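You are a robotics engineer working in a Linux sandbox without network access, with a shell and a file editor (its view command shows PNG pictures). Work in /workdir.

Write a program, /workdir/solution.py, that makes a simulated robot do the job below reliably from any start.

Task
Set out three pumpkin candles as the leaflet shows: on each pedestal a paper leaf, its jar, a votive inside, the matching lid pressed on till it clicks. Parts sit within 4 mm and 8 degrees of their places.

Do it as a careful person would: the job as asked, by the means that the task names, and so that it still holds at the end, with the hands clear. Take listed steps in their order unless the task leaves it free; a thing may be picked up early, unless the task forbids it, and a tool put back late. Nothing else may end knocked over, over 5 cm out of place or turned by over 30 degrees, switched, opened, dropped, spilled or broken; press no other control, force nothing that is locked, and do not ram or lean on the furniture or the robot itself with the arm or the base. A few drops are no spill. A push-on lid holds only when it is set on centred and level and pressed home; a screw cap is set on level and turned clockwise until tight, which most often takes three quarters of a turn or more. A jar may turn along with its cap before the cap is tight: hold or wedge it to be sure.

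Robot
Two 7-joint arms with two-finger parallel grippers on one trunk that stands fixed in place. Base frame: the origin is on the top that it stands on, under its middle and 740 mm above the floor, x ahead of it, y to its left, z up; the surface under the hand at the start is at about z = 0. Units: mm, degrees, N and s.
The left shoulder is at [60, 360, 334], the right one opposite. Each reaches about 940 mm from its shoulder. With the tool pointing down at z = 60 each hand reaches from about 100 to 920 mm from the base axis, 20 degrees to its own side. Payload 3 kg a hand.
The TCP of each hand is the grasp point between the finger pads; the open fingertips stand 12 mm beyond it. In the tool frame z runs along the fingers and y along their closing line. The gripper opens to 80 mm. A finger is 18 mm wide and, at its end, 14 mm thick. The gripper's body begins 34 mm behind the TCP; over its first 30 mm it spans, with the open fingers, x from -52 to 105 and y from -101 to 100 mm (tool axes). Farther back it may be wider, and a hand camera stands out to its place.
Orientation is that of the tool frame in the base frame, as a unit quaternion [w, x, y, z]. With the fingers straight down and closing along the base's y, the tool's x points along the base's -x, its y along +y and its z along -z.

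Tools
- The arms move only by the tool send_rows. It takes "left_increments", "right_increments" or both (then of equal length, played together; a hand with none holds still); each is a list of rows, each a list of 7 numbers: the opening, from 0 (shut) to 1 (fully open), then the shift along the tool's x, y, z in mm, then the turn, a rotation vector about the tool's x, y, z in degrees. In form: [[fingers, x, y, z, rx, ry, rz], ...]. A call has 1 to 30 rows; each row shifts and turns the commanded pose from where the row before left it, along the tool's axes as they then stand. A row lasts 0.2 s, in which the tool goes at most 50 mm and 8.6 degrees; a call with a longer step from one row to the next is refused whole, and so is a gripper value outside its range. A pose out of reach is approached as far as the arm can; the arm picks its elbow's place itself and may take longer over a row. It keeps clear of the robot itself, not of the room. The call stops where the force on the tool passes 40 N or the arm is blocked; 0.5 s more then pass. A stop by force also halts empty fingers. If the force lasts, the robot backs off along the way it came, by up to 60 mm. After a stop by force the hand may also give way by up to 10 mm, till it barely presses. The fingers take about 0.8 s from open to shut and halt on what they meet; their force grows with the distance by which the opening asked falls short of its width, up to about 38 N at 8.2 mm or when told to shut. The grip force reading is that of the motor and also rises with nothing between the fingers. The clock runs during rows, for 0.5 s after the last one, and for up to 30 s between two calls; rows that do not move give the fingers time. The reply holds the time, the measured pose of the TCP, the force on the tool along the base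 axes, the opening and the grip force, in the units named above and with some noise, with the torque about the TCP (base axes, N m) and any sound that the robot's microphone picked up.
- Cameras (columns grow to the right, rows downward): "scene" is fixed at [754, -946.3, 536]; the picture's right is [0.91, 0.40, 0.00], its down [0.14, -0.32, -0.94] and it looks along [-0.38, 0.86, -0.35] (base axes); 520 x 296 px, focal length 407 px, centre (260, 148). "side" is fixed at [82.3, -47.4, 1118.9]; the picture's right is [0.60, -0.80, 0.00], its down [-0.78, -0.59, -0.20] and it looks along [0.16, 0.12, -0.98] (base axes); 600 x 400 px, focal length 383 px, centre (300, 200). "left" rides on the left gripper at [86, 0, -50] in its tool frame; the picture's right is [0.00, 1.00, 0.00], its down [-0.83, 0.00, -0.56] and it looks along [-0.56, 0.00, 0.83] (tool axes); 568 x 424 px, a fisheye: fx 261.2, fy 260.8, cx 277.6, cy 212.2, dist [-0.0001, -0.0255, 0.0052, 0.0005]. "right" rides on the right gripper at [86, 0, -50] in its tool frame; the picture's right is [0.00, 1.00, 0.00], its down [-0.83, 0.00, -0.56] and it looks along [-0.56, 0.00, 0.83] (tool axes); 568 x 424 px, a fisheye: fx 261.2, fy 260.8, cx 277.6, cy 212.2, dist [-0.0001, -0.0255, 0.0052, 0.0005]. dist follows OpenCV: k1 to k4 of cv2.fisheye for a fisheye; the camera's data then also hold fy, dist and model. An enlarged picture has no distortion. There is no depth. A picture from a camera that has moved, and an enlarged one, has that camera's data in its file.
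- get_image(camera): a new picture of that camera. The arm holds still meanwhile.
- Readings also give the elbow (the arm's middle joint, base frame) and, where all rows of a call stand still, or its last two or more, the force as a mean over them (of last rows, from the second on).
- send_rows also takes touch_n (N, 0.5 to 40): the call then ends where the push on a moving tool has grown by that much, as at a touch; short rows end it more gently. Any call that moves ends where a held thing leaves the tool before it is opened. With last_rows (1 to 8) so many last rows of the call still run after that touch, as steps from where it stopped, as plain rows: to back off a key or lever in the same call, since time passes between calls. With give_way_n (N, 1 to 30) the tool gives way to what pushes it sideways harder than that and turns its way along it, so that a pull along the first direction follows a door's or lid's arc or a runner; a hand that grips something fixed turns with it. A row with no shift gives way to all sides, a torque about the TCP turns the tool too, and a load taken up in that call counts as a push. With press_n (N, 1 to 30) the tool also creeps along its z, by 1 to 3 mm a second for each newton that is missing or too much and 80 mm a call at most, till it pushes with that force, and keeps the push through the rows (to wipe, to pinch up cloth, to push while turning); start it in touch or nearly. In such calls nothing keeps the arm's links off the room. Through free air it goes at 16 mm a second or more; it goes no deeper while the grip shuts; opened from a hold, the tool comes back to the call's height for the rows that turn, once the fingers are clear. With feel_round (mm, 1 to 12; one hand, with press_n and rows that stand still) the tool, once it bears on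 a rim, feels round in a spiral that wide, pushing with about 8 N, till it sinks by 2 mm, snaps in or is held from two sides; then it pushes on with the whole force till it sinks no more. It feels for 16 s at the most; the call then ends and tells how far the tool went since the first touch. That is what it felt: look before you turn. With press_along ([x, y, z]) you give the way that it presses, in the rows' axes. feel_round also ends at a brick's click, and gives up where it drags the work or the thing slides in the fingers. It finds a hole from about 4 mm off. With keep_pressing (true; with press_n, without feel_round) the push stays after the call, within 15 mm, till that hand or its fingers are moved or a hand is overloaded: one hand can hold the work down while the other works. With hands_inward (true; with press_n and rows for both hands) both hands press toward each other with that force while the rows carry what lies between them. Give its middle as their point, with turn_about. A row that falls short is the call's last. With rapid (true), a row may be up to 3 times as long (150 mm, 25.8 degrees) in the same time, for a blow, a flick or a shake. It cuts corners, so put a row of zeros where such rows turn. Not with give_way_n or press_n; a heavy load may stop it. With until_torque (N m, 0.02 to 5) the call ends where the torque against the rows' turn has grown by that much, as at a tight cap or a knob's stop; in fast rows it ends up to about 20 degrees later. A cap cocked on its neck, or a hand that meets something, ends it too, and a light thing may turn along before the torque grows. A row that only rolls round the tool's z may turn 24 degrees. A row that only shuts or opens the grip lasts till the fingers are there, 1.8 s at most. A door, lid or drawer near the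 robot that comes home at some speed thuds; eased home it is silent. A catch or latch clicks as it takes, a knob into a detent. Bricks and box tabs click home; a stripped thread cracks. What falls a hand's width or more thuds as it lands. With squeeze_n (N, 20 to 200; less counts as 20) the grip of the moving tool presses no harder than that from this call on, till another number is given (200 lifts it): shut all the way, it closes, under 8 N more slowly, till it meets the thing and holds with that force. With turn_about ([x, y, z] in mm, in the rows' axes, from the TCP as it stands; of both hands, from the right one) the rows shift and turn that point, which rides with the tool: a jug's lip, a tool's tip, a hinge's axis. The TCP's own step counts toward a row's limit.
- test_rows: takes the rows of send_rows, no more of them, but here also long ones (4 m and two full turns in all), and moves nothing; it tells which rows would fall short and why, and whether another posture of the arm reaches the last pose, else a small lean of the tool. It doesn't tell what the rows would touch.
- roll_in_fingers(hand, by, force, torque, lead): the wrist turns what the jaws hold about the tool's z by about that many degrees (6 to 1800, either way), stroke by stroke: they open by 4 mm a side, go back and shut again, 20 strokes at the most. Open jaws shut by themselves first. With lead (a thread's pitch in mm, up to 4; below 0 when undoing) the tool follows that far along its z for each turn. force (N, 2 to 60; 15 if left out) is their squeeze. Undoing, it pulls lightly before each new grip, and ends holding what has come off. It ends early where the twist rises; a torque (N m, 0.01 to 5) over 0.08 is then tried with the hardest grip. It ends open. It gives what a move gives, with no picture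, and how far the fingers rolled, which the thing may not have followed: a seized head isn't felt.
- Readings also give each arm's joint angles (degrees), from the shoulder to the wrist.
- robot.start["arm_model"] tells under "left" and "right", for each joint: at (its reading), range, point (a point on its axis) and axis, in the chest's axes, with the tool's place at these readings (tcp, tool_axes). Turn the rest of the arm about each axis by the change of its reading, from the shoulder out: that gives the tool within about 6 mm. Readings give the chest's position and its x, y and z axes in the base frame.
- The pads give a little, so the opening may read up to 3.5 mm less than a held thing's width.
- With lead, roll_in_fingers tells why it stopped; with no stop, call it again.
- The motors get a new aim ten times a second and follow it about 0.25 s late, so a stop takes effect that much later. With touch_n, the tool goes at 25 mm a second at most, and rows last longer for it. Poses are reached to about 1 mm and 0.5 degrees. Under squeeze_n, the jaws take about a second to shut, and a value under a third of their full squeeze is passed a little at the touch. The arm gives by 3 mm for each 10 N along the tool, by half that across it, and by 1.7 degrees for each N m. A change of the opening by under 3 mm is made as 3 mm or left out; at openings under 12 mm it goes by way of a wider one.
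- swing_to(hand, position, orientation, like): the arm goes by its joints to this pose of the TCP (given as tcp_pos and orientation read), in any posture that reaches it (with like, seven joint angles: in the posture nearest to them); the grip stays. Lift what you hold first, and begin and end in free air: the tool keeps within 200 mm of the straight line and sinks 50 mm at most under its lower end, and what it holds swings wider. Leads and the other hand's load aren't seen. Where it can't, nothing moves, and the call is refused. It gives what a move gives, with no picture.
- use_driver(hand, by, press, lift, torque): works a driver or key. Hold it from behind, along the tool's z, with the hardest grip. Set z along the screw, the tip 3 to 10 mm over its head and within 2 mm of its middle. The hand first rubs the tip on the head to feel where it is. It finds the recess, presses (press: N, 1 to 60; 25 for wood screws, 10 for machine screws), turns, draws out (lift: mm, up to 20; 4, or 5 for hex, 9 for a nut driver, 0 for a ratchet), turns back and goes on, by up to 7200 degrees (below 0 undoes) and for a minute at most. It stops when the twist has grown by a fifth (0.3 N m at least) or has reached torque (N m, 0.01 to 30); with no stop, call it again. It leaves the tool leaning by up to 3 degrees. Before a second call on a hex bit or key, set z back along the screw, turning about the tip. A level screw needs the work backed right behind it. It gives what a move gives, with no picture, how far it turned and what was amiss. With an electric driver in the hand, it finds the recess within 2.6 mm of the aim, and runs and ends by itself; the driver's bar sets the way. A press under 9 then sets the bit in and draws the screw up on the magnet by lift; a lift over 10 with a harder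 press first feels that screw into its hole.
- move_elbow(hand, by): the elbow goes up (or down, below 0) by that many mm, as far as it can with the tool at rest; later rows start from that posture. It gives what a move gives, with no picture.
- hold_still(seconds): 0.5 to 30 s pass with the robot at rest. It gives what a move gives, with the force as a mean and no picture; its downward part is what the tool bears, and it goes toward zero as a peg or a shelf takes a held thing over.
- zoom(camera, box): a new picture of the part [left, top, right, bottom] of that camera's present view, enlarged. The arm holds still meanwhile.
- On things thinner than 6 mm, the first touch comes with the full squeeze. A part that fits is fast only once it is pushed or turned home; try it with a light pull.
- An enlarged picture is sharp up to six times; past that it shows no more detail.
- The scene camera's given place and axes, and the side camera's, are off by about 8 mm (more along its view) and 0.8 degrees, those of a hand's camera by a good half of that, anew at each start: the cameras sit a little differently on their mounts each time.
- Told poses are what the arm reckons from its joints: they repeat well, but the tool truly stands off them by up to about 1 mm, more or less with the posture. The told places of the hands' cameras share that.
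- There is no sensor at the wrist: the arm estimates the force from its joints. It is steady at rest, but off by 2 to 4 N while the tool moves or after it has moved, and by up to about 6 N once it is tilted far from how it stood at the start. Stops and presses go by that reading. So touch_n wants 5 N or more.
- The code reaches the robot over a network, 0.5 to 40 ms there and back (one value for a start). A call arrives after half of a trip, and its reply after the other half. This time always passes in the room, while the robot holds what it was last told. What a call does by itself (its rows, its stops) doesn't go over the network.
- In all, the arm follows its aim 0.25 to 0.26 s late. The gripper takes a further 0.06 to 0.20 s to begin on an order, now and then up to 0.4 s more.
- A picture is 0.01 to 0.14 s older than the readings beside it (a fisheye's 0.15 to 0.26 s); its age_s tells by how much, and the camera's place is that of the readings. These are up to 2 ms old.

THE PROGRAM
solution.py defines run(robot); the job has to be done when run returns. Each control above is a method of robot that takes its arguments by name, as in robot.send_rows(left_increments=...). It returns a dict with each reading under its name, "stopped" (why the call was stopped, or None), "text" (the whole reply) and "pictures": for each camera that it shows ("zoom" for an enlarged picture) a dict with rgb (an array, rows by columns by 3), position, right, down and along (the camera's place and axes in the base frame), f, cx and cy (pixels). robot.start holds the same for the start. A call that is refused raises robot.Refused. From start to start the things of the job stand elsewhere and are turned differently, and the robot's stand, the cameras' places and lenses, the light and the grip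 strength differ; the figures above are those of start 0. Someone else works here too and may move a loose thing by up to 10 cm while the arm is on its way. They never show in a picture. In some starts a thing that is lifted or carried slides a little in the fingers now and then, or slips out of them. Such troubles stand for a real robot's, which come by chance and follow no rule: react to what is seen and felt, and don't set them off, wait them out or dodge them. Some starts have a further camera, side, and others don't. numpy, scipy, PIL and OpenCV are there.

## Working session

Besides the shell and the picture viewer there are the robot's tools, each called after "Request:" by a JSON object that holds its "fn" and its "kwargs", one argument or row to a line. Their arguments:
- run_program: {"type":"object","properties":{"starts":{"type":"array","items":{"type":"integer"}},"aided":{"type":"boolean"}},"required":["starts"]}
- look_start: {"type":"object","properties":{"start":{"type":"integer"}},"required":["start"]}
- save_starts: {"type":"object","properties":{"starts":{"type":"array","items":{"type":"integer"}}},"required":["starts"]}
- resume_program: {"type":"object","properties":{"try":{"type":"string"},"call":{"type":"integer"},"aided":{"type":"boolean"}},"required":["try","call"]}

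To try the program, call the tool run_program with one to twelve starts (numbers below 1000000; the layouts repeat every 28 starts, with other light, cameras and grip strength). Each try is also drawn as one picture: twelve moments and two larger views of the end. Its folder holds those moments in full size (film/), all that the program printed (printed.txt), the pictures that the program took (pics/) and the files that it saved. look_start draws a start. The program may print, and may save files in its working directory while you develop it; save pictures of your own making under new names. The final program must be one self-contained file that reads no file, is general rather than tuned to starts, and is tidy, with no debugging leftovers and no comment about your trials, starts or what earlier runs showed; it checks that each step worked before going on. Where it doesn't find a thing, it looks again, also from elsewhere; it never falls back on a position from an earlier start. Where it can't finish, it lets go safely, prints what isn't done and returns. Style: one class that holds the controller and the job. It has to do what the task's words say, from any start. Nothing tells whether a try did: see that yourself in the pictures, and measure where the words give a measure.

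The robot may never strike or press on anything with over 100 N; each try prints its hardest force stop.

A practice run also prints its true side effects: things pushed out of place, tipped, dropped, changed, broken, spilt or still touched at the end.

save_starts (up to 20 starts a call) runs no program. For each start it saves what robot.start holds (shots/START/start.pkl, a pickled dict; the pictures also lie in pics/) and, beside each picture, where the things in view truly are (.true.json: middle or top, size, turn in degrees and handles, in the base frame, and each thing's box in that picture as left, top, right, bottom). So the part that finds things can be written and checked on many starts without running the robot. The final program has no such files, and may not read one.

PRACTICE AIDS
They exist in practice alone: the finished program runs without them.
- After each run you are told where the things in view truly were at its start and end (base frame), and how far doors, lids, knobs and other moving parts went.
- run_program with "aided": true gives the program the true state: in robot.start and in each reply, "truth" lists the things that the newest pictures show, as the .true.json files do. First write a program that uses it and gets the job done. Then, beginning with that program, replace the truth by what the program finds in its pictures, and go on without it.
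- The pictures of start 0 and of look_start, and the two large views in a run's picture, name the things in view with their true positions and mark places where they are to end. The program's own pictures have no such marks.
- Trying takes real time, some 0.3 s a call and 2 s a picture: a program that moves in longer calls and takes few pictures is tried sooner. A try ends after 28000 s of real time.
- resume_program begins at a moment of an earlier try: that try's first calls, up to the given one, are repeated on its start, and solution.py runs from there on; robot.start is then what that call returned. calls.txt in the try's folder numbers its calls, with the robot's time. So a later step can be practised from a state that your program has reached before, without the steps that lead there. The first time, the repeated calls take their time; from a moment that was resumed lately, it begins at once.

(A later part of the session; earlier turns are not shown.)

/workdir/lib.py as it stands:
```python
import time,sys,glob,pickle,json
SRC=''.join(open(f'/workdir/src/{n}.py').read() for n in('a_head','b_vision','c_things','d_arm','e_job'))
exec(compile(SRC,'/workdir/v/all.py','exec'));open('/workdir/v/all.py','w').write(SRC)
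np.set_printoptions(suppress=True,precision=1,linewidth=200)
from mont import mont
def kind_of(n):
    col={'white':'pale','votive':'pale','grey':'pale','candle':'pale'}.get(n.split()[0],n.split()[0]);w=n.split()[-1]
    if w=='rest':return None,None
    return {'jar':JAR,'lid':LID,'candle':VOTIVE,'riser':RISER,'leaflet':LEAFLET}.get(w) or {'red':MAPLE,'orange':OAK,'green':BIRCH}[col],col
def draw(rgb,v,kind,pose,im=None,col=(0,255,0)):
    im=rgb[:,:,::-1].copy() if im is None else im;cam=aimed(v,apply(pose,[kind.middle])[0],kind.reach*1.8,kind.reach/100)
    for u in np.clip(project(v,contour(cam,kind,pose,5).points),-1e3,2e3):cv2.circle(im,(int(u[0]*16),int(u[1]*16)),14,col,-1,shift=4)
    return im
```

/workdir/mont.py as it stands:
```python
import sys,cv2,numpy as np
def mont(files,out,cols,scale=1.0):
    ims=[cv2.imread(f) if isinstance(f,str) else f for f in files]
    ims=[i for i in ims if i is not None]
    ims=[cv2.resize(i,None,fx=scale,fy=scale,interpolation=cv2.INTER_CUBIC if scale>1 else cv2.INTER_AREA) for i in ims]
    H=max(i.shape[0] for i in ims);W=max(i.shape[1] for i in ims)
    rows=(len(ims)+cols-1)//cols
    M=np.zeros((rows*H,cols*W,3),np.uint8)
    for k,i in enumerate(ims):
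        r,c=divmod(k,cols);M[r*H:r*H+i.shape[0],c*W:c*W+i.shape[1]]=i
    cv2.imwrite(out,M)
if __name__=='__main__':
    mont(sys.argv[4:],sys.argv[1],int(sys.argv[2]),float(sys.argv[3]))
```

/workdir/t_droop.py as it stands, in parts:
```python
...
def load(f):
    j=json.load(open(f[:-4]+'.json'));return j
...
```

Request:
{"fn": "run_program", "kwargs": {
  "starts": [2059,2060,2061,2062,2063,2064,2065,2066,2067,2068,2069,2070]
}}

```text
start 2059: the program ran to its end; ended at 586 s after 446 calls; force stops 0; side effects: none; picture: runs/052_start2059/film.png
truly, at the start (base frame, mm): grey candle riser middle [241.0, 177.0, 38.0], turned 85.0 degrees; red maple paper leaf middle [383.0, 609.0, 30.0], turned -168.0 degrees; white pumpkin jar middle [48.0, 206.0, 24.0], turned -96.0 degrees; votive candle middle [63.0, 82.0, 19.0], turned -162.0 degrees; orange oak paper leaf middle [70.0, 526.0, 26.0], turned 148.0 degrees; blue pumpkin jar middle [160.0, -185.0, 24.0], turned -102.0 degrees; votive candle middle [397.0, 288.0, 19.0], turned 93.0 degrees; green birch paper leaf middle [233.0, 595.0, 30.0], turned 106.0 degrees; orange pumpkin jar middle [412.0, 404.0, 24.0], turned 116.0 degrees; votive candle middle [378.0, -217.0, 19.0], turned 158.0 degrees; white jar lid middle [445.0, 158.0, 25.0], turned -7.0 degrees; blue jar lid middle [442.0, -81.0, 25.0], turned -76.0 degrees; orange jar lid middle [369.0, 16.0, 25.0], turned 167.0 degrees; candle leaflet middle [617.0, 234.0, 133.0], turned -85.0 degrees; leaf rest middle [235.0, 579.0, 8.0], turned -86.0 degrees
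truly, at the end (base frame, mm): grey candle riser middle [241.0, 177.0, 38.0], turned 85.0 degrees; red maple paper leaf middle [233.0, 42.0, 54.0], turned -20.0 degrees; white pumpkin jar middle [229.0, 43.0, 65.0], turned -58.0 degrees; votive candle middle [252.0, 314.0, 82.0], turned 94.0 degrees; orange oak paper leaf middle [241.0, 178.0, 89.0], turned 5.0 degrees; blue pumpkin jar middle [240.0, 178.0, 100.0], turned -130.0 degrees; votive candle middle [240.0, 177.0, 101.0], turned 94.0 degrees; green birch paper leaf middle [257.0, 313.0, 70.0], turned 15.0 degrees; orange pumpkin jar middle [253.0, 312.0, 81.0], turned -93.0 degrees; votive candle middle [230.0, 42.0, 66.0], turned -139.0 degrees; white jar lid middle [229.0, 43.0, 107.0], turned 85.0 degrees; blue jar lid middle [240.0, 178.0, 142.0], turned 87.0 degrees; orange jar lid middle [253.0, 312.0, 123.0], turned 87.0 degrees
All three candles are set out.

start 2060: the program ran to its end; ended at 492 s after 386 calls; force stops 0; side effects: none; picture: runs/052_start2060/film.png
truly, at the start (base frame, mm): grey candle riser middle [344.0, 60.0, 38.0], turned -90.0 degrees; red maple paper leaf middle [577.0, 459.0, 24.0], turned -86.0 degrees; white pumpkin jar middle [209.0, 133.0, 24.0], turned 77.0 degrees; votive candle middle [382.0, -379.0, 19.0], turned 108.0 degrees; orange oak paper leaf middle [196.0, 275.0, 14.0], turned -105.0 degrees; blue pumpkin jar middle [172.0, -147.0, 24.0], turned 155.0 degrees; votive candle middle [233.0, 28.0, 19.0], turned 129.0 degrees; green birch paper leaf middle [405.0, 401.0, 30.0], turned -91.0 degrees; orange pumpkin jar middle [129.0, 16.0, 24.0], turned -67.0 degrees; votive candle middle [467.0, 151.0, 19.0], turned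 -107.0 degrees; white jar lid middle [444.0, -151.0, 25.0], turned -90.0 degrees; blue jar lid middle [541.0, -339.0, 25.0], turned -13.0 degrees; orange jar lid middle [562.0, -257.0, 25.0], turned 18.0 degrees; candle leaflet middle [649.0, 118.0, 133.0], turned -98.0 degrees; leaf rest middle [409.0, 406.0, 8.0], turned -93.0 degrees
truly, at the end (base frame, mm): grey candle riser middle [344.0, 60.0, 38.0], turned -90.0 degrees; red maple paper leaf middle [339.0, 195.0, 54.0], turned 165.0 degrees; white pumpkin jar middle [343.0, 196.0, 65.0], turned 20.0 degrees; votive candle middle [345.0, -77.0, 82.0], turned -173.0 degrees; orange oak paper leaf middle [343.0, 60.0, 89.0], turned -169.0 degrees; blue pumpkin jar middle [344.0, 60.0, 100.0], turned 163.0 degrees; votive candle middle [344.0, 60.0, 101.0], turned 91.0 degrees; green birch paper leaf middle [340.0, -77.0, 70.0], turned -160.0 degrees; orange pumpkin jar middle [345.0, -76.0, 81.0], turned -125.0 degrees; votive candle middle [343.0, 195.0, 66.0], turned -152.0 degrees; white jar lid middle [343.0, 196.0, 107.0], turned -89.0 degrees; blue jar lid middle [344.0, 60.0, 142.0], turned -89.0 degrees; orange jar lid middle [345.0, -76.0, 123.0], turned -89.0 degrees
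All three candles are set out.

start 2061: the program ran to its end; ended at 582 s after 441 calls; force stops 0; side effects: none; picture: runs/052_start2061/film.png
truly, at the start (base frame, mm): grey candle riser middle [351.0, 273.0, 38.0], turned -90.0 degrees; red maple paper leaf middle [559.0, 636.0, 21.0], turned 13.0 degrees; white pumpkin jar middle [495.0, 217.0, 24.0], turned -126.0 degrees; votive candle middle [396.0, -195.0, 19.0], turned -147.0 degrees; orange oak paper leaf middle [235.0, 698.0, 22.0], turned 94.0 degrees; blue pumpkin jar middle [96.0, 197.0, 24.0], turned -157.0 degrees; votive candle middle [473.0, 105.0, 19.0], turned 122.0 degrees; green birch paper leaf middle [349.0, 592.0, 30.0], turned -96.0 degrees; orange pumpkin jar middle [202.0, 276.0, 24.0], turned 73.0 degrees; votive candle middle [502.0, -38.0, 19.0], turned 169.0 degrees; white jar lid middle [192.0, 25.0, 25.0], turned 6.0 degrees; blue jar lid middle [395.0, -105.0, 25.0], turned 12.0 degrees; orange jar lid middle [210.0, -130.0, 25.0], turned -103.0 degrees; candle leaflet middle [666.0, 220.0, 133.0], turned -88.0 degrees
truly, at the end (base frame, mm): grey candle riser middle [351.0, 273.0, 38.0], turned -90.0 degrees; red maple paper leaf middle [348.0, 409.0, 54.0], turned 165.0 degrees; white pumpkin jar middle [352.0, 408.0, 65.0], turned -89.0 degrees; votive candle middle [352.0, 409.0, 66.0], turned -28.0 degrees; orange oak paper leaf middle [351.0, 274.0, 89.0], turned -170.0 degrees; blue pumpkin jar middle [352.0, 273.0, 100.0], turned -164.0 degrees; votive candle middle [352.0, 273.0, 101.0], turned 155.0 degrees; green birch paper leaf middle [345.0, 137.0, 70.0], turned -161.0 degrees; orange pumpkin jar middle [350.0, 139.0,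 81.0], turned 55.0 degrees; votive candle middle [350.0, 139.0, 82.0], turned 180.0 degrees; white jar lid middle [352.0, 408.0, 107.0], turned -90.0 degrees; blue jar lid middle [352.0, 273.0, 142.0], turned -91.0 degrees; orange jar lid middle [350.0, 139.0, 123.0], turned -90.0 degrees
blue jar: it sits 2.7 mm and 2 degrees off
All three candles are set out.

start 2062: the program ran to its end; ended at 520 s after 401 calls; force stops 0; side effects: none; picture: runs/052_start2062/film.png
truly, at the start (base frame, mm): grey candle riser middle [319.0, 168.0, 38.0], turned -87.0 degrees; red maple paper leaf middle [486.0, 577.0, 26.0], turned 162.0 degrees; white pumpkin jar middle [149.0, -17.0, 24.0], turned -5.0 degrees; votive candle middle [423.0, -126.0, 19.0], turned 163.0 degrees; orange oak paper leaf middle [123.0, 575.0, 29.0], turned 96.0 degrees; blue pumpkin jar middle [189.0, 210.0, 24.0], turned 71.0 degrees; votive candle middle [195.0, 78.0, 19.0], turned -78.0 degrees; green birch paper leaf middle [326.0, 511.0, 30.0], turned -103.0 degrees; orange pumpkin jar middle [461.0, 285.0, 24.0], turned 7.0 degrees; votive candle middle [267.0, -116.0, 19.0], turned 68.0 degrees; white jar lid middle [183.0, -143.0, 25.0], turned -177.0 degrees; blue jar lid middle [447.0, 48.0, 25.0], turned 139.0 degrees; orange jar lid middle [403.0, -245.0, 25.0], turned 120.0 degrees; candle leaflet middle [678.0, 215.0, 133.0], turned -89.0 degrees
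truly, at the end (base frame, mm): grey candle riser middle [319.0, 168.0, 38.0], turned -87.0 degrees; red maple paper leaf middle [310.0, 303.0, 54.0], turned 168.0 degrees; white pumpkin jar middle [314.0, 303.0, 65.0], turned -14.0 degrees; votive candle middle [314.0, 303.0, 66.0], turned -149.0 degrees; orange oak paper leaf middle [319.0, 168.0, 89.0], turned -167.0 degrees; blue pumpkin jar middle [319.0, 168.0, 100.0], turned 130.0 degrees; votive candle middle [326.0, 33.0, 82.0], turned -141.0 degrees; green birch paper leaf middle [321.0, 31.0, 70.0], turned -157.0 degrees; orange pumpkin jar middle [326.0, 33.0, 81.0], turned -51.0 degrees; votive candle middle [319.0, 168.0, 101.0], turned 130.0 degrees; white jar lid middle [314.0, 303.0, 107.0], turned -88.0 degrees; blue jar lid middle [319.0, 168.0, 142.0], turned -86.0 degrees; orange jar lid middle [326.0, 33.0, 123.0], turned -87.0 degrees
All three candles are set out.

start 2063: the program ran to its end; ended at 841 s after 622 calls; force stops 0; side effects: none; picture: runs/052_start2063/film.png
truly, at the start (base frame, mm): grey candle riser middle [217.0, 241.0, 38.0], turned -87.0 degrees; red maple paper leaf middle [517.0, 612.0, 24.0], turned 145.0 degrees; white pumpkin jar middle [132.0, -129.0, 24.0], turned 64.0 degrees; votive candle middle [416.0, -189.0, 19.0], turned -120.0 degrees; orange oak paper leaf middle [106.0, 518.0, 22.0], turned -9.0 degrees; blue pumpkin jar middle [364.0, 301.0, 24.0], turned 113.0 degrees; votive candle middle [415.0, -53.0, 19.0], turned 84.0 degrees; green birch paper leaf middle [319.0, 584.0, 26.0], turned 96.0 degrees; orange pumpkin jar middle [63.0, 208.0, 24.0], turned 177.0 degrees; votive candle middle [79.0, 50.0, 19.0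], turned -99.0 degrees; white jar lid middle [333.0, -86.0, 25.0], turned 55.0 degrees; blue jar lid middle [179.0, -234.0, 25.0], turned 137.0 degrees; orange jar lid middle [360.0, 77.0, 25.0], turned 40.0 degrees; candle leaflet middle [556.0, 217.0, 133.0], turned -89.0 degrees; leaf rest middle [329.0, 539.0, 8.0], turned -80.0 degrees
truly, at the end (base frame, mm): grey candle riser middle [217.0, 241.0, 38.0], turned -87.0 degrees; red maple paper leaf middle [208.0, 378.0, 54.0], turned 164.0 degrees; white pumpkin jar middle [209.0, 376.0, 65.0], turned -52.0 degrees; votive candle middle [210.0, 376.0, 66.0], turned -129.0 degrees; orange oak paper leaf middle [217.0, 241.0, 89.0], turned -167.0 degrees; blue pumpkin jar middle [217.0, 241.0, 100.0], turned 94.0 degrees; votive candle middle [218.0, 241.0, 101.0], turned 136.0 degrees; green birch paper leaf middle [221.0, 105.0, 70.0], turned -157.0 degrees; orange pumpkin jar middle [225.0, 106.0, 81.0], turned -88.0 degrees; votive candle middle [226.0, 105.0, 82.0], turned -125.0 degrees; white jar lid middle [209.0, 376.0, 107.0], turned -88.0 degrees; blue jar lid middle [217.0, 241.0, 142.0], turned -85.0 degrees; orange jar lid middle [225.0, 106.0, 123.0], turned -88.0 degrees
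red leaf: it sits 1.9 mm and 5 degrees off
green leaf: the fingers did not close on it
green leaf: the green leaf is not where it was
orange leaf: the way down is not clear
orange jar: the way down is not clear
All three candles are set out.

start 2064: the program ran to its end; ended at 539 s after 427 calls; force stops 0; side effects: none; picture: runs/052_start2064/film.png
truly, at the start (base frame, mm): grey candle riser middle [341.0, 187.0, 38.0], turned -90.0 degrees; red maple paper leaf middle [543.0, 497.0, 30.0], turned 10.0 degrees; white pumpkin jar middle [140.0, 179.0, 24.0], turned 21.0 degrees; votive candle middle [184.0, 54.0, 19.0], turned -81.0 degrees; orange oak paper leaf middle [311.0, 596.0, 14.0], turned -180.0 degrees; blue pumpkin jar middle [462.0, 9.0, 24.0], turned 76.0 degrees; votive candle middle [489.0, 184.0, 19.0], turned 41.0 degrees; green birch paper leaf middle [476.0, 342.0, 14.0], turned -81.0 degrees; orange pumpkin jar middle [190.0, 324.0, 24.0], turned -87.0 degrees; votive candle middle [474.0, -127.0, 19.0], turned -124.0 degrees; white jar lid middle [415.0, -208.0, 25.0], turned -33.0 degrees; blue jar lid middle [381.0, -87.0, 25.0], turned -174.0 degrees; orange jar lid middle [146.0, -118.0, 25.0], turned 30.0 degrees; candle leaflet middle [664.0, 92.0, 133.0], turned -88.0 degrees; leaf rest middle [427.0, 478.0, 8.0], turned -92.0 degrees
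truly, at the end (base frame, mm): grey candle riser middle [341.0, 187.0, 38.0], turned -90.0 degrees; red maple paper leaf middle [337.0, 323.0, 54.0], turned 165.0 degrees; white pumpkin jar middle [340.0, 323.0, 65.0], turned 20.0 degrees; votive candle middle [343.0, 51.0, 82.0], turned -111.0 degrees; orange oak paper leaf middle [340.0, 187.0, 89.0], turned -170.0 degrees; blue pumpkin jar middle [341.0, 187.0, 100.0], turned 90.0 degrees; votive candle middle [340.0, 322.0, 66.0], turned 111.0 degrees; green birch paper leaf middle [337.0, 51.0, 70.0], turned -160.0 degrees; orange pumpkin jar middle [343.0, 52.0, 81.0], turned -126.0 degrees; votive candle middle [342.0, 186.0, 101.0], turned -100.0 degrees; white jar lid middle [340.0, 323.0, 108.0], turned -89.0 degrees; blue jar lid middle [341.0, 187.0, 142.0], turned -90.0 degrees; orange jar lid middle [343.0, 52.0, 123.0], turned -89.0 degrees
green leaf: the fingers did not close on it
green leaf: the green leaf is not where it was
All three candles are set out.

start 2065: the program ran to its end; ended at 504 s after 388 calls; force stops 0; side effects: none; picture: runs/052_start2065/film.png
truly, at the start (base frame, mm): grey candle riser middle [353.0, 177.0, 38.0], turned -86.0 degrees; red maple paper leaf middle [587.0, 498.0, 27.0], turned -166.0 degrees; white pumpkin jar middle [183.0, 256.0, 24.0], turned -107.0 degrees; votive candle middle [286.0, -212.0, 19.0], turned -12.0 degrees; orange oak paper leaf middle [253.0, 494.0, 23.0], turned -80.0 degrees; blue pumpkin jar middle [501.0, 96.0, 24.0], turned -152.0 degrees; votive candle middle [240.0, -145.0, 19.0], turned 34.0 degrees; green birch paper leaf middle [368.0, 557.0, 14.0], turned 110.0 degrees; orange pumpkin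 jar middle [492.0, 272.0, 24.0], turned 155.0 degrees; votive candle middle [402.0, -151.0, 19.0], turned 171.0 degrees; white jar lid middle [538.0, -245.0, 25.0], turned -153.0 degrees; blue jar lid middle [496.0, -79.0, 25.0], turned -160.0 degrees; orange jar lid middle [408.0, -276.0, 25.0], turned -98.0 degrees; candle leaflet middle [682.0, 84.0, 133.0], turned -89.0 degrees
truly, at the end (base frame, mm): grey candle riser middle [353.0, 177.0, 38.0], turned -86.0 degrees; red maple paper leaf middle [340.0, 313.0, 54.0], turned 169.0 degrees; white pumpkin jar middle [342.0, 313.0, 65.0], turned -84.0 degrees; votive candle middle [364.0, 43.0, 82.0], turned 10.0 degrees; orange oak paper leaf middle [353.0, 178.0, 89.0], turned -166.0 degrees; blue pumpkin jar middle [353.0, 178.0, 100.0], turned -157.0 degrees; votive candle middle [353.0, 178.0, 101.0], turned 85.0 degrees; green birch paper leaf middle [359.0, 41.0, 70.0], turned -156.0 degrees; orange pumpkin jar middle [365.0, 43.0, 81.0], turned 166.0 degrees; votive candle middle [342.0, 312.0, 66.0], turned -131.0 degrees; white jar lid middle [342.0, 313.0, 107.0], turned -85.0 degrees; blue jar lid middle [353.0, 178.0, 142.0], turned -85.0 degrees; orange jar lid middle [365.0, 43.0, 123.0], turned -85.0 degrees
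All three candles are set out.

start 2066: the program ran to its end; ended at 596 s after 462 calls; force stops 0; side effects: none; picture: runs/052_start2066/film.png
truly, at the start (base frame, mm): grey candle riser middle [347.0, 56.0, 38.0], turned -89.0 degrees; red maple paper leaf middle [548.0, 463.0, 23.0], turned -176.0 degrees; white pumpkin jar middle [211.0, 14.0, 24.0], turned -26.0 degrees; votive candle middle [471.0, 62.0, 19.0], turned 88.0 degrees; orange oak paper leaf middle [183.0, 479.0, 25.0], turned 65.0 degrees; blue pumpkin jar middle [110.0, 94.0, 24.0], turned 72.0 degrees; votive candle middle [366.0, -377.0, 19.0], turned 144.0 degrees; green birch paper leaf middle [362.0, 418.0, 30.0], turned -95.0 degrees; orange pumpkin jar middle [109.0, 221.0, 24.0], turned -130.0 degrees; votive candle middle [196.0, -146.0, 19.0], turned 9.0 degrees; white jar lid middle [461.0, -185.0, 25.0], turned 108.0 degrees; blue jar lid middle [429.0, -286.0, 25.0], turned -142.0 degrees; orange jar lid middle [509.0, -53.0, 25.0], turned -5.0 degrees; candle leaflet middle [664.0, 107.0, 133.0], turned -86.0 degrees
truly, at the end (base frame, mm): grey candle riser middle [347.0, 56.0, 38.0], turned -89.0 degrees; red maple paper leaf middle [342.0, 193.0, 54.0], turned 166.0 degrees; white pumpkin jar middle [346.0, 192.0, 65.0], turned 55.0 degrees; votive candle middle [347.0, 191.0, 66.0], turned 159.0 degrees; orange oak paper leaf middle [347.0, 57.0, 89.0], turned -169.0 degrees; blue pumpkin jar middle [348.0, 57.0, 100.0], turned 20.0 degrees; votive candle middle [351.0, -78.0, 82.0], turned -161.0 degrees; green birch paper leaf middle [346.0, -80.0, 70.0], turned -160.0 degrees; orange pumpkin jar middle [351.0, -78.0, 81.0], turned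 -89.0 degrees; votive candle middle [347.0, 58.0, 101.0], turned 47.0 degrees; white jar lid middle [346.0, 192.0, 108.0], turned -88.0 degrees; blue jar lid middle [348.0, 57.0, 142.0], turned -88.0 degrees; orange jar lid middle [351.0, -78.0, 123.0], turned -89.0 degrees
orange leaf: the riser is not where it was
orange jar: it sits 0.3 mm and 5 degrees off
All three candles are set out.

start 2067: the program ran to its end; ended at 572 s after 438 calls; force stops 0; side effects: none; picture: runs/052_start2067/film.png
truly, at the start (base frame, mm): grey candle riser middle [295.0, -217.0, 38.0], turned 95.0 degrees; red maple paper leaf middle [488.0, 239.0, 28.0], turned -102.0 degrees; white pumpkin jar middle [462.0, -33.0, 24.0], turned -98.0 degrees; votive candle middle [503.0, -386.0, 19.0], turned 60.0 degrees; orange oak paper leaf middle [80.0, 192.0, 14.0], turned -77.0 degrees; blue pumpkin jar middle [149.0, -152.0, 24.0], turned 43.0 degrees; votive candle middle [434.0, -114.0, 19.0], turned -27.0 degrees; green birch paper leaf middle [247.0, 306.0, 24.0], turned 79.0 degrees; orange pumpkin jar middle [124.0, 13.0, 24.0], turned 154.0 degrees; votive candle middle [474.0, -186.0, 19.0], turned 136.0 degrees; white jar lid middle [378.0, -578.0, 25.0], turned 88.0 degrees; blue jar lid middle [622.0, -475.0, 25.0], turned -2.0 degrees; orange jar lid middle [401.0, -494.0, 25.0], turned -176.0 degrees; candle leaflet middle [656.0, -113.0, 133.0], turned -94.0 degrees
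truly, at the end (base frame, mm): grey candle riser middle [295.0, -217.0, 38.0], turned 95.0 degrees; red maple paper leaf middle [311.0, -352.0, 54.0], turned -10.0 degrees; white pumpkin jar middle [308.0, -352.0, 65.0], turned -155.0 degrees; votive candle middle [309.0, -351.0, 66.0], turned 138.0 degrees; orange oak paper leaf middle [296.0, -217.0, 89.0], turned 15.0 degrees; blue pumpkin jar middle [296.0, -217.0, 100.0], turned -84.0 degrees; votive candle middle [297.0, -216.0, 101.0], turned -18.0 degrees; green birch paper leaf middle [286.0, -79.0, 70.0], turned 26.0 degrees; orange pumpkin jar middle [283.0, -84.0, 81.0], turned 132.0 degrees; votive candle middle [283.0, -84.0, 82.0], turned -150.0 degrees; white jar lid middle [308.0, -352.0, 107.0], turned 96.0 degrees; blue jar lid middle [296.0, -217.0, 142.0], turned 95.0 degrees; orange jar lid middle [283.0, -84.0, 123.0], turned 97.0 degrees
orange jar: it sits 3.4 mm and 4 degrees off
All three candles are set out.

start 2068: the program ran to its end; ended at 539 s after 420 calls; force stops 0; side effects: none; picture: runs/052_start2068/film.png
truly, at the start (base frame, mm): grey candle riser middle [321.0, 168.0, 38.0], turned -92.0 degrees; red maple paper leaf middle [518.0, 559.0, 20.0], turned 91.0 degrees; white pumpkin jar middle [173.0, 258.0, 24.0], turned -65.0 degrees; votive candle middle [141.0, -62.0, 19.0], turned 157.0 degrees; orange oak paper leaf middle [158.0, 621.0, 23.0], turned 40.0 degrees; blue pumpkin jar middle [439.0, 180.0, 24.0], turned 126.0 degrees; votive candle middle [446.0, -195.0, 19.0], turned -5.0 degrees; green birch paper leaf middle [310.0, 510.0, 30.0], turned -102.0 degrees; orange pumpkin jar middle [484.0, 371.0, 24.0], turned -158.0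 degrees; votive candle middle [133.0, 28.0, 19.0], turned -66.0 degrees; white jar lid middle [672.0, -109.0, 25.0], turned 167.0 degrees; blue jar lid middle [445.0, 61.0, 25.0], turned 83.0 degrees; orange jar lid middle [458.0, -47.0, 25.0], turned -116.0 degrees; candle leaflet middle [651.0, 161.0, 133.0], turned -95.0 degrees
truly, at the end (base frame, mm): grey candle riser middle [321.0, 168.0, 38.0], turned -92.0 degrees; red maple paper leaf middle [321.0, 305.0, 54.0], turned 163.0 degrees; white pumpkin jar middle [325.0, 304.0, 65.0], turned -19.0 degrees; votive candle middle [320.0, 167.0, 101.0], turned 178.0 degrees; orange oak paper leaf middle [320.0, 169.0, 89.0], turned -171.0 degrees; blue pumpkin jar middle [322.0, 167.0, 100.0], turned 124.0 degrees; votive candle middle [325.0, 303.0, 66.0], turned 44.0 degrees; green birch paper leaf middle [312.0, 33.0, 70.0], turned -162.0 degrees; orange pumpkin jar middle [317.0, 34.0, 81.0], turned 125.0 degrees; votive candle middle [318.0, 34.0, 82.0], turned -139.0 degrees; white jar lid middle [325.0, 304.0, 107.0], turned -91.0 degrees; blue jar lid middle [322.0, 167.0, 142.0], turned -90.0 degrees; orange jar lid middle [317.0, 34.0, 123.0], turned -91.0 degrees
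blue jar: it sits 2.7 mm and 2 degrees off
All three candles are set out.

start 2069: the program ran to its end; ended at 604 s after 466 calls; force stops 0; side effects: none; picture: runs/052_start2069/film.png
truly, at the start (base frame, mm): grey candle riser middle [353.0, 203.0, 38.0], turned -87.0 degrees; red maple paper leaf middle [563.0, 531.0, 30.0], turned -174.0 degrees; white pumpkin jar middle [187.0, 308.0, 24.0], turned -128.0 degrees; votive candle middle [538.0, -96.0, 19.0], turned 90.0 degrees; orange oak paper leaf middle [213.0, 459.0, 14.0], turned -81.0 degrees; blue pumpkin jar middle [484.0, 211.0, 24.0], turned 45.0 degrees; votive candle middle [479.0, 9.0, 19.0], turned -129.0 degrees; green birch paper leaf middle [410.0, 527.0, 30.0], turned -90.0 degrees; orange pumpkin jar middle [501.0, 338.0, 24.0], turned -86.0 degrees; votive candle middle [367.0, -326.0, 19.0], turned 86.0 degrees; white jar lid middle [210.0, 203.0, 25.0], turned -179.0 degrees; blue jar lid middle [324.0, -59.0, 25.0], turned 14.0 degrees; orange jar lid middle [231.0, -94.0, 25.0], turned -170.0 degrees; candle leaflet middle [665.0, 167.0, 133.0], turned -87.0 degrees
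truly, at the end (base frame, mm): grey candle riser middle [353.0, 203.0, 38.0], turned -87.0 degrees; red maple paper leaf middle [341.0, 338.0, 54.0], turned 168.0 degrees; white pumpkin jar middle [345.0, 336.0, 65.0], turned -87.0 degrees; votive candle middle [353.0, 202.0, 101.0], turned 128.0 degrees; orange oak paper leaf middle [352.0, 203.0, 89.0], turned -167.0 degrees; blue pumpkin jar middle [353.0, 202.0, 100.0], turned -13.0 degrees; votive candle middle [344.0, 336.0, 66.0], turned -35.0 degrees; green birch paper leaf middle [356.0, 67.0, 70.0], turned -157.0 degrees; orange pumpkin jar middle [361.0, 68.0, 81.0], turned -158.0 degrees; votive candle middle [361.0, 68.0, 82.0], turned 155.0 degrees; white jar lid middle [345.0, 336.0, 107.0], turned -87.0 degrees; blue jar lid middle [353.0, 202.0, 142.0], turned -86.0 degrees; orange jar lid middle [360.0, 68.0, 123.0], turned -86.0 degrees
white jar: the hand met something on its way down
white jar: the white jar is not where it was
white lid: it lies otherwise than it seemed
white jar: it sits 2.7 mm and 1 degrees off
All three candles are set out.

start 2070: the program ran to its end; ended at 518 s after 412 calls; force stops 0; side effects: none; picture: runs/052_start2070/film.png
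truly, at the start (base frame, mm): grey candle riser middle [313.0, 177.0, 38.0], turned -93.0 degrees; red maple paper leaf middle [656.0, 508.0, 25.0], turned 72.0 degrees; white pumpkin jar middle [145.0, -134.0, 24.0], turned 98.0 degrees; votive candle middle [182.0, 7.0, 19.0], turned 157.0 degrees; orange oak paper leaf middle [300.0, 538.0, 30.0], turned 0.0 degrees; blue pumpkin jar middle [455.0, 279.0, 24.0], turned 4.0 degrees; votive candle middle [443.0, 117.0, 19.0], turned -1.0 degrees; green birch paper leaf middle [495.0, 604.0, 14.0], turned -40.0 degrees; orange pumpkin jar middle [88.0, 93.0, 24.0], turned 126.0 degrees; votive candle middle [459.0, 182.0, 19.0], turned -129.0 degrees; white jar lid middle [485.0, -226.0, 25.0], turned 3.0 degrees; blue jar lid middle [556.0, -120.0, 25.0], turned 80.0 degrees; orange jar lid middle [396.0, -113.0, 25.0], turned -174.0 degrees; candle leaflet middle [673.0, 152.0, 133.0], turned -93.0 degrees; leaf rest middle [461.0, 504.0, 8.0], turned -95.0 degrees
truly, at the end (base frame, mm): grey candle riser middle [313.0, 177.0, 38.0], turned -93.0 degrees; red maple paper leaf middle [316.0, 314.0, 54.0], turned 162.0 degrees; white pumpkin jar middle [319.0, 313.0, 65.0], turned 123.0 degrees; votive candle middle [319.0, 312.0, 66.0], turned -142.0 degrees; orange oak paper leaf middle [312.0, 177.0, 89.0], turned -173.0 degrees; blue pumpkin jar middle [313.0, 179.0, 100.0], turned -20.0 degrees; votive candle middle [305.0, 42.0, 82.0], turned 61.0 degrees; green birch paper leaf middle [301.0, 41.0, 70.0], turned -163.0 degrees; orange pumpkin jar middle [305.0, 43.0, 81.0], turned 52.0 degrees; votive candle middle [314.0, 178.0, 101.0], turned -135.0 degrees; white jar lid middle [319.0, 313.0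, 107.0], turned -92.0 degrees; blue jar lid middle [313.0, 179.0, 142.0], turned -92.0 degrees; orange jar lid middle [305.0, 43.0, 123.0], turned -92.0 degrees
All three candles are set out.
```

```bash
cd /workdir && cat > /tmp/m.py <<'EOF'
import numpy as np
# riser; per pedestal (white, blue, orange): leaf, jar, votive, lid as x,y,yaw
D={
2059:((241,177,85),[(233,42,-20),(229,43,-58),(230,42),(229,43,85)],[(241,178,5),(240,178,-130),(240,177),(240,178,87)],[(257,313,15),(253,312,-93),(252,314),(253,312,87)]),
2060:((344,60,-90),[(339,195,165),(343,196,20),(343,195),(343,196,-89)],[(343,60,-169),(344,60,163),(344,60),(344,60,-89)],[(340,-77,-160),(345,-76,-125),(345,-77),(345,-76,-89)]),
2061:((351,273,-90),[(348,409,165),(352,408,-89),(352,409),(352,408,-90)],[(351,274,-170),(352,273,-164),(352,273),(352,273,-91)],[(345,137,-161),(350,139,55),(350,139),(350,139,-90)]),
2062:((319,168,-87),[(310,303,168),(314,303,-14),(314,303),(314,303,-88)],[(319,168,-167),(319,168,130),(319,168),(319,168,-86)],[(321,31,-157),(326,33,-51),(326,33),(326,33,-87)]),
2063:((217,241,-87),[(208,378,164),(209,376,-52),(210,376),(209,376,-88)],[(217,241,-167),(217,241,94),(218,241),(217,241,-85)],[(221,105,-157),(225,106,-88),(226,105),(225,106,-88)]),
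2064:((341,187,-90),[(337,323,165),(340,323,20),(340,322),(340,323,-89)],[(340,187,-170),(341,187,90),(342,186),(341,187,-90)],[(337,51,-160),(343,52,-126),(343,51),(343,52,-89)]),
2065:((353,177,-86),[(340,313,169),(342,313,-84),(342,312),(342,313,-85)],[(353,178,-166),(353,178,-157),(353,178),(353,178,-85)],[(359,41,-156),(365,43,166),(364,43),(365,43,-85)]),
2066:((347,56,-89),[(342,193,166),(346,192,55),(347,191),(346,192,-88)],[(347,57,-169),(348,57,20),(347,58),(348,57,-88)],[(346,-80,-160),(351,-78,-89),(351,-78),(351,-78,-89)]),
2067:((295,-217,95),[(311,-352,-10),(308,-352,-155),(309,-351),(308,-352,96)],[(296,-217,15),(296,-217,-84),(297,-216),(296,-217,95)],[(286,-79,26),(283,-84,132),(283,-84),(283,-84,97)]),
2068:((321,168,-92),[(321,305,163),(325,304,-19),(325,303),(325,304,-91)],[(320,169,-171),(322,167,124),(320,167),(322,167,-90)],[(312,33,-162),(317,34,125),(318,34),(317,34,-91)]),
2069:((353,203,-87),[(341,338,168),(345,336,-87),(344,336),(345,336,-87)],[(352,203,-167),(353,202,-13),(353,202),(353,202,-86)],[(356,67,-157),(361,68,-158),(361,68),(360,68,-86)]),
2070:((313,177,-93),[(316,314,162),(319,313,123),(319,312),(319,313,-92)],[(312,177,-173),(313,179,-20),(314,178),(313,179,-92)],[(301,41,-163),(305,43,52),(305,42),(305,43,-92)]),
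}
u=lambda a:np.array([np.cos(np.radians(a)),np.sin(np.radians(a))])
for s,(r,*P) in D.items():
    mm=[];dg=[]
    for (x,t,b),(leaf,jar,vot,lid) in zip(((-135,-105,3.6),(0,-80,.9),(135,-70,4.7)),P):
        c=np.array(r[:2])+x*u(r[2])
        mm+=[np.hypot(*(leaf[:2]-c-b*u(r[2]+t)))]+[np.hypot(*(p[:2]-c)) for p in(jar,vot,lid)]
        dg+=[abs((leaf[2]-r[2]-t+180)%360-180),abs((jar[2]-r[2]+18)%36-18),abs((lid[2]-r[2]+180)%360-180)]
    print(s,'worst %.1f mm %d deg'%(max(mm),max(dg)))
EOF
python /tmp/m.py; head -3 runs/052_start2064/calls.txt | cut -c1-200; for d in runs/052_*; do echo -n "$(basename $d) snaps $(grep -ci 'snap\|click' $d/calls.txt) thuds $(grep -ci thud $d/calls.txt); "; done; echo; md5sum solution.py runs/052_start2070/solution.py
```

```text
2059 worst 2.6 mm 2 deg
2060 worst 2.2 mm 2 deg
2061 worst 1.7 mm 2 deg
2062 worst 2.1 mm 1 deg
2063 worst 2.3 mm 4 deg
2064 worst 2.2 mm 2 deg
2065 worst 2.7 mm 2 deg
2066 worst 2.4 mm 1 deg
2067 worst 2.3 mm 2 deg
2068 worst 1.9 mm 2 deg
2069 worst 2.7 mm 2 deg
2070 worst 2.0 mm 1 deg
1 1.1 s send_rows
2 2.6 s send_rows
3 4.7 s swing_to
052_start2059 snaps 0 thuds 0; 052_start2060 snaps 0 thuds 0; 052_start2061 snaps 0 thuds 0; 052_start2062 snaps 0 thuds 0; 052_start2063 snaps 0 thuds 0; 052_start2064 snaps 0 thuds 0; 052_start2065 snaps 0 thuds 0; 052_start2066 snaps 0 thuds 0; 052_start2067 snaps 0 thuds 0; 052_start2068 snaps 0 thuds 0; 052_start2069 snaps 0 thuds 0; 052_start2070 snaps 0 thuds 0; 
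bc16a6fe4c1d9f8c443653114f3793df  solution.py
bc16a6fe4c1d9f8c443653114f3793df  runs/052_start2070/solution.py
```

View /workdir/runs/052_start2066/film.png

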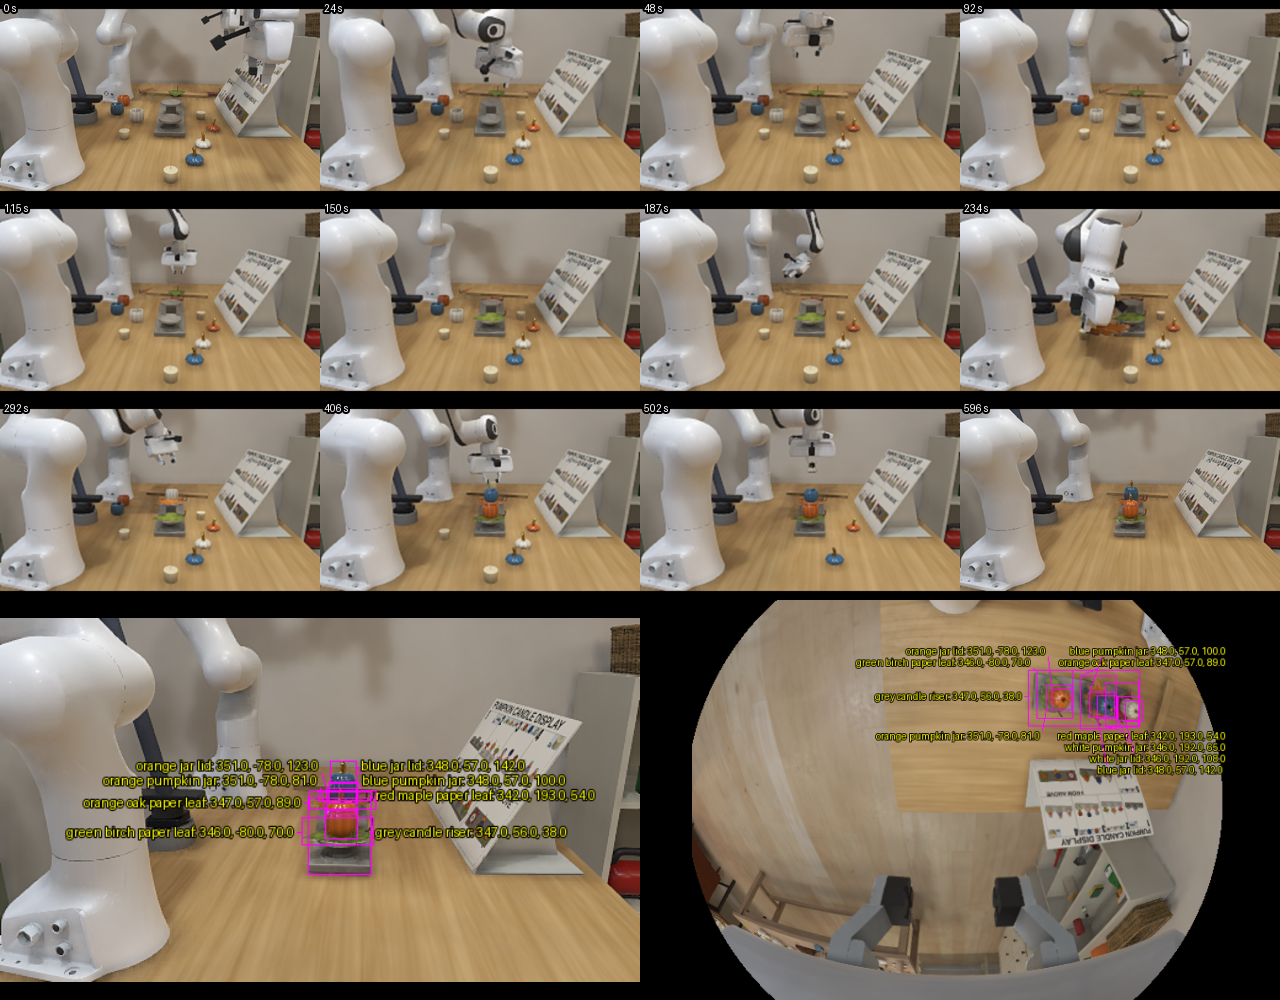

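```bash
cd /workdir && cat > /tmp/a.py <<'EOF'
from rp import *
import collections
C=collections.Counter()
for d in sorted(glob.glob('runs/0*')):
    if not os.path.exists(d+'/log.pkl'):continue
    try:L=pickle.load(open(d+'/log.pkl','rb'))
    except Exception:continue
    L=L[0] if isinstance(L,tuple) else L
    for n,k,r in L[-3:]:
        if isinstance(r,dict) and 'truth' in r:
            for t in r['truth']:
                if 'lid' in t['name'] and t['centre'][2]>100:C[(t['name'],t['centre'][2],d[5:])]+=1
D=collections.Counter((a,b) for a,b,_ in C);print(sorted(D.items()))
EOF
python /tmp/a.py; ls runs/052_start2066/pics | sort -n | tail -12; ls runs/052_start2064/pics | sort -n | tail -10
```

```text
[(('blue jar lid', 142.0), 83), (('orange jar lid', 123.0), 79), (('white jar lid', 107.0), 76), (('white jar lid', 108.0), 3)]
499_right.json
499_right.png
500_zoom.json
500_zoom.png
501_zoom.json
501_zoom.png
505_right.json
505_right.png
506_zoom.json
506_zoom.png
507_zoom.json
507_zoom.png
463_zoom.json
463_zoom.png
464_zoom.json
464_zoom.png
467_left.json
467_left.png
468_zoom.json
468_zoom.png
469_zoom.json
469_zoom.png
```

```bash
cd /workdir && cat > /tmp/a.py <<'EOF'
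from rp import *
out={107.:[],108.:[]}
for d in sorted(glob.glob('runs/0*')):
    if not os.path.exists(d+'/log.pkl'):continue
    try:L=pickle.load(open(d+'/log.pkl','rb'))
    except Exception:continue
    L=L[0] if isinstance(L,tuple) else L
    z={t['centre'][2] for n,k,r in L[-3:] if isinstance(r,dict) for t in r.get('truth',[]) if t['name']=='white jar lid' and t['centre'][2]>100}
    if len(z)!=1:continue
    sn=[i for i,(n,k,r) in enumerate(L) if isinstance(r,dict) and 'snap' in str(r.get('heard'))]
    if not sn:continue
    def zz(i,h):return L[i][2][h+'_tcp_pos'][2]
    i=min(sn,key=lambda i:zz(i,'left' if 'left_increments' in L[i][1] else 'right'));h='left' if 'left_increments' in L[i][1] else 'right'
    out[z.pop()].append((d[5:],len(sn),round(zz(i,h),1)))
print('108:',out[108.]);a=np.array([o[2] for o in out[107.]]);print('107: tool z at snap',np.percentile(a,[5,50,95]))
EOF
python /tmp/a.py; python mont.py v/m1.png 3 0.8 $(ls runs/052_start2066/pics/*zoom.png | sort -t/ -k4 -n | tail -6 | head -1) $(ls runs/052_start2064/pics/*zoom.png | sort -t/ -k4 -n | tail -6 | head -1)
```

```text
108: [('017_start116', 3, 120.1), ('025_start141', 3, 116.2), ('027_start193', 3, 120.0)]
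107: tool z at snap [118.  119.  121.5]
```

View /workdir/v/m1.png

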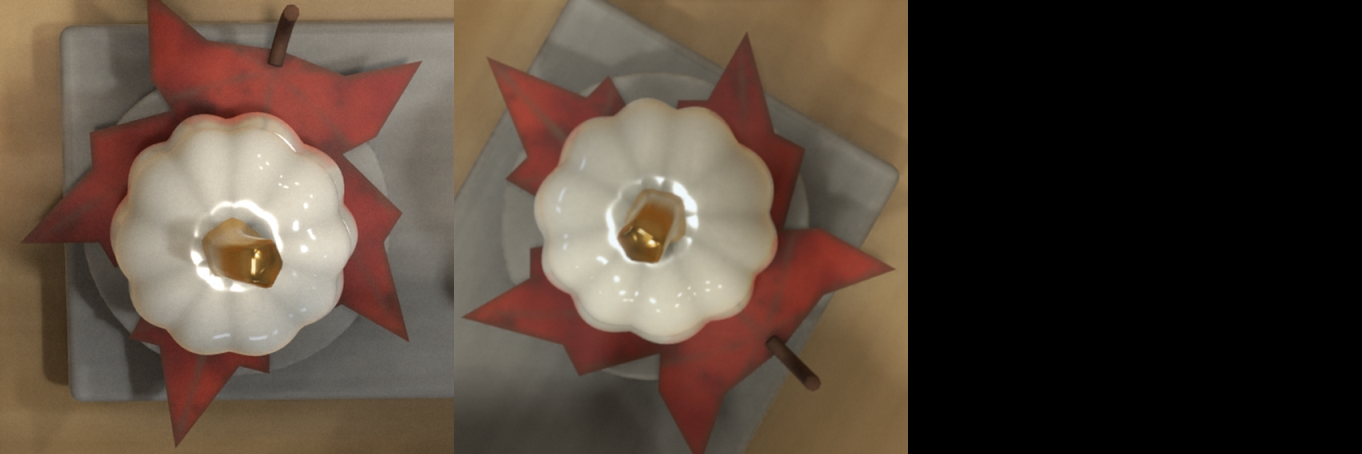

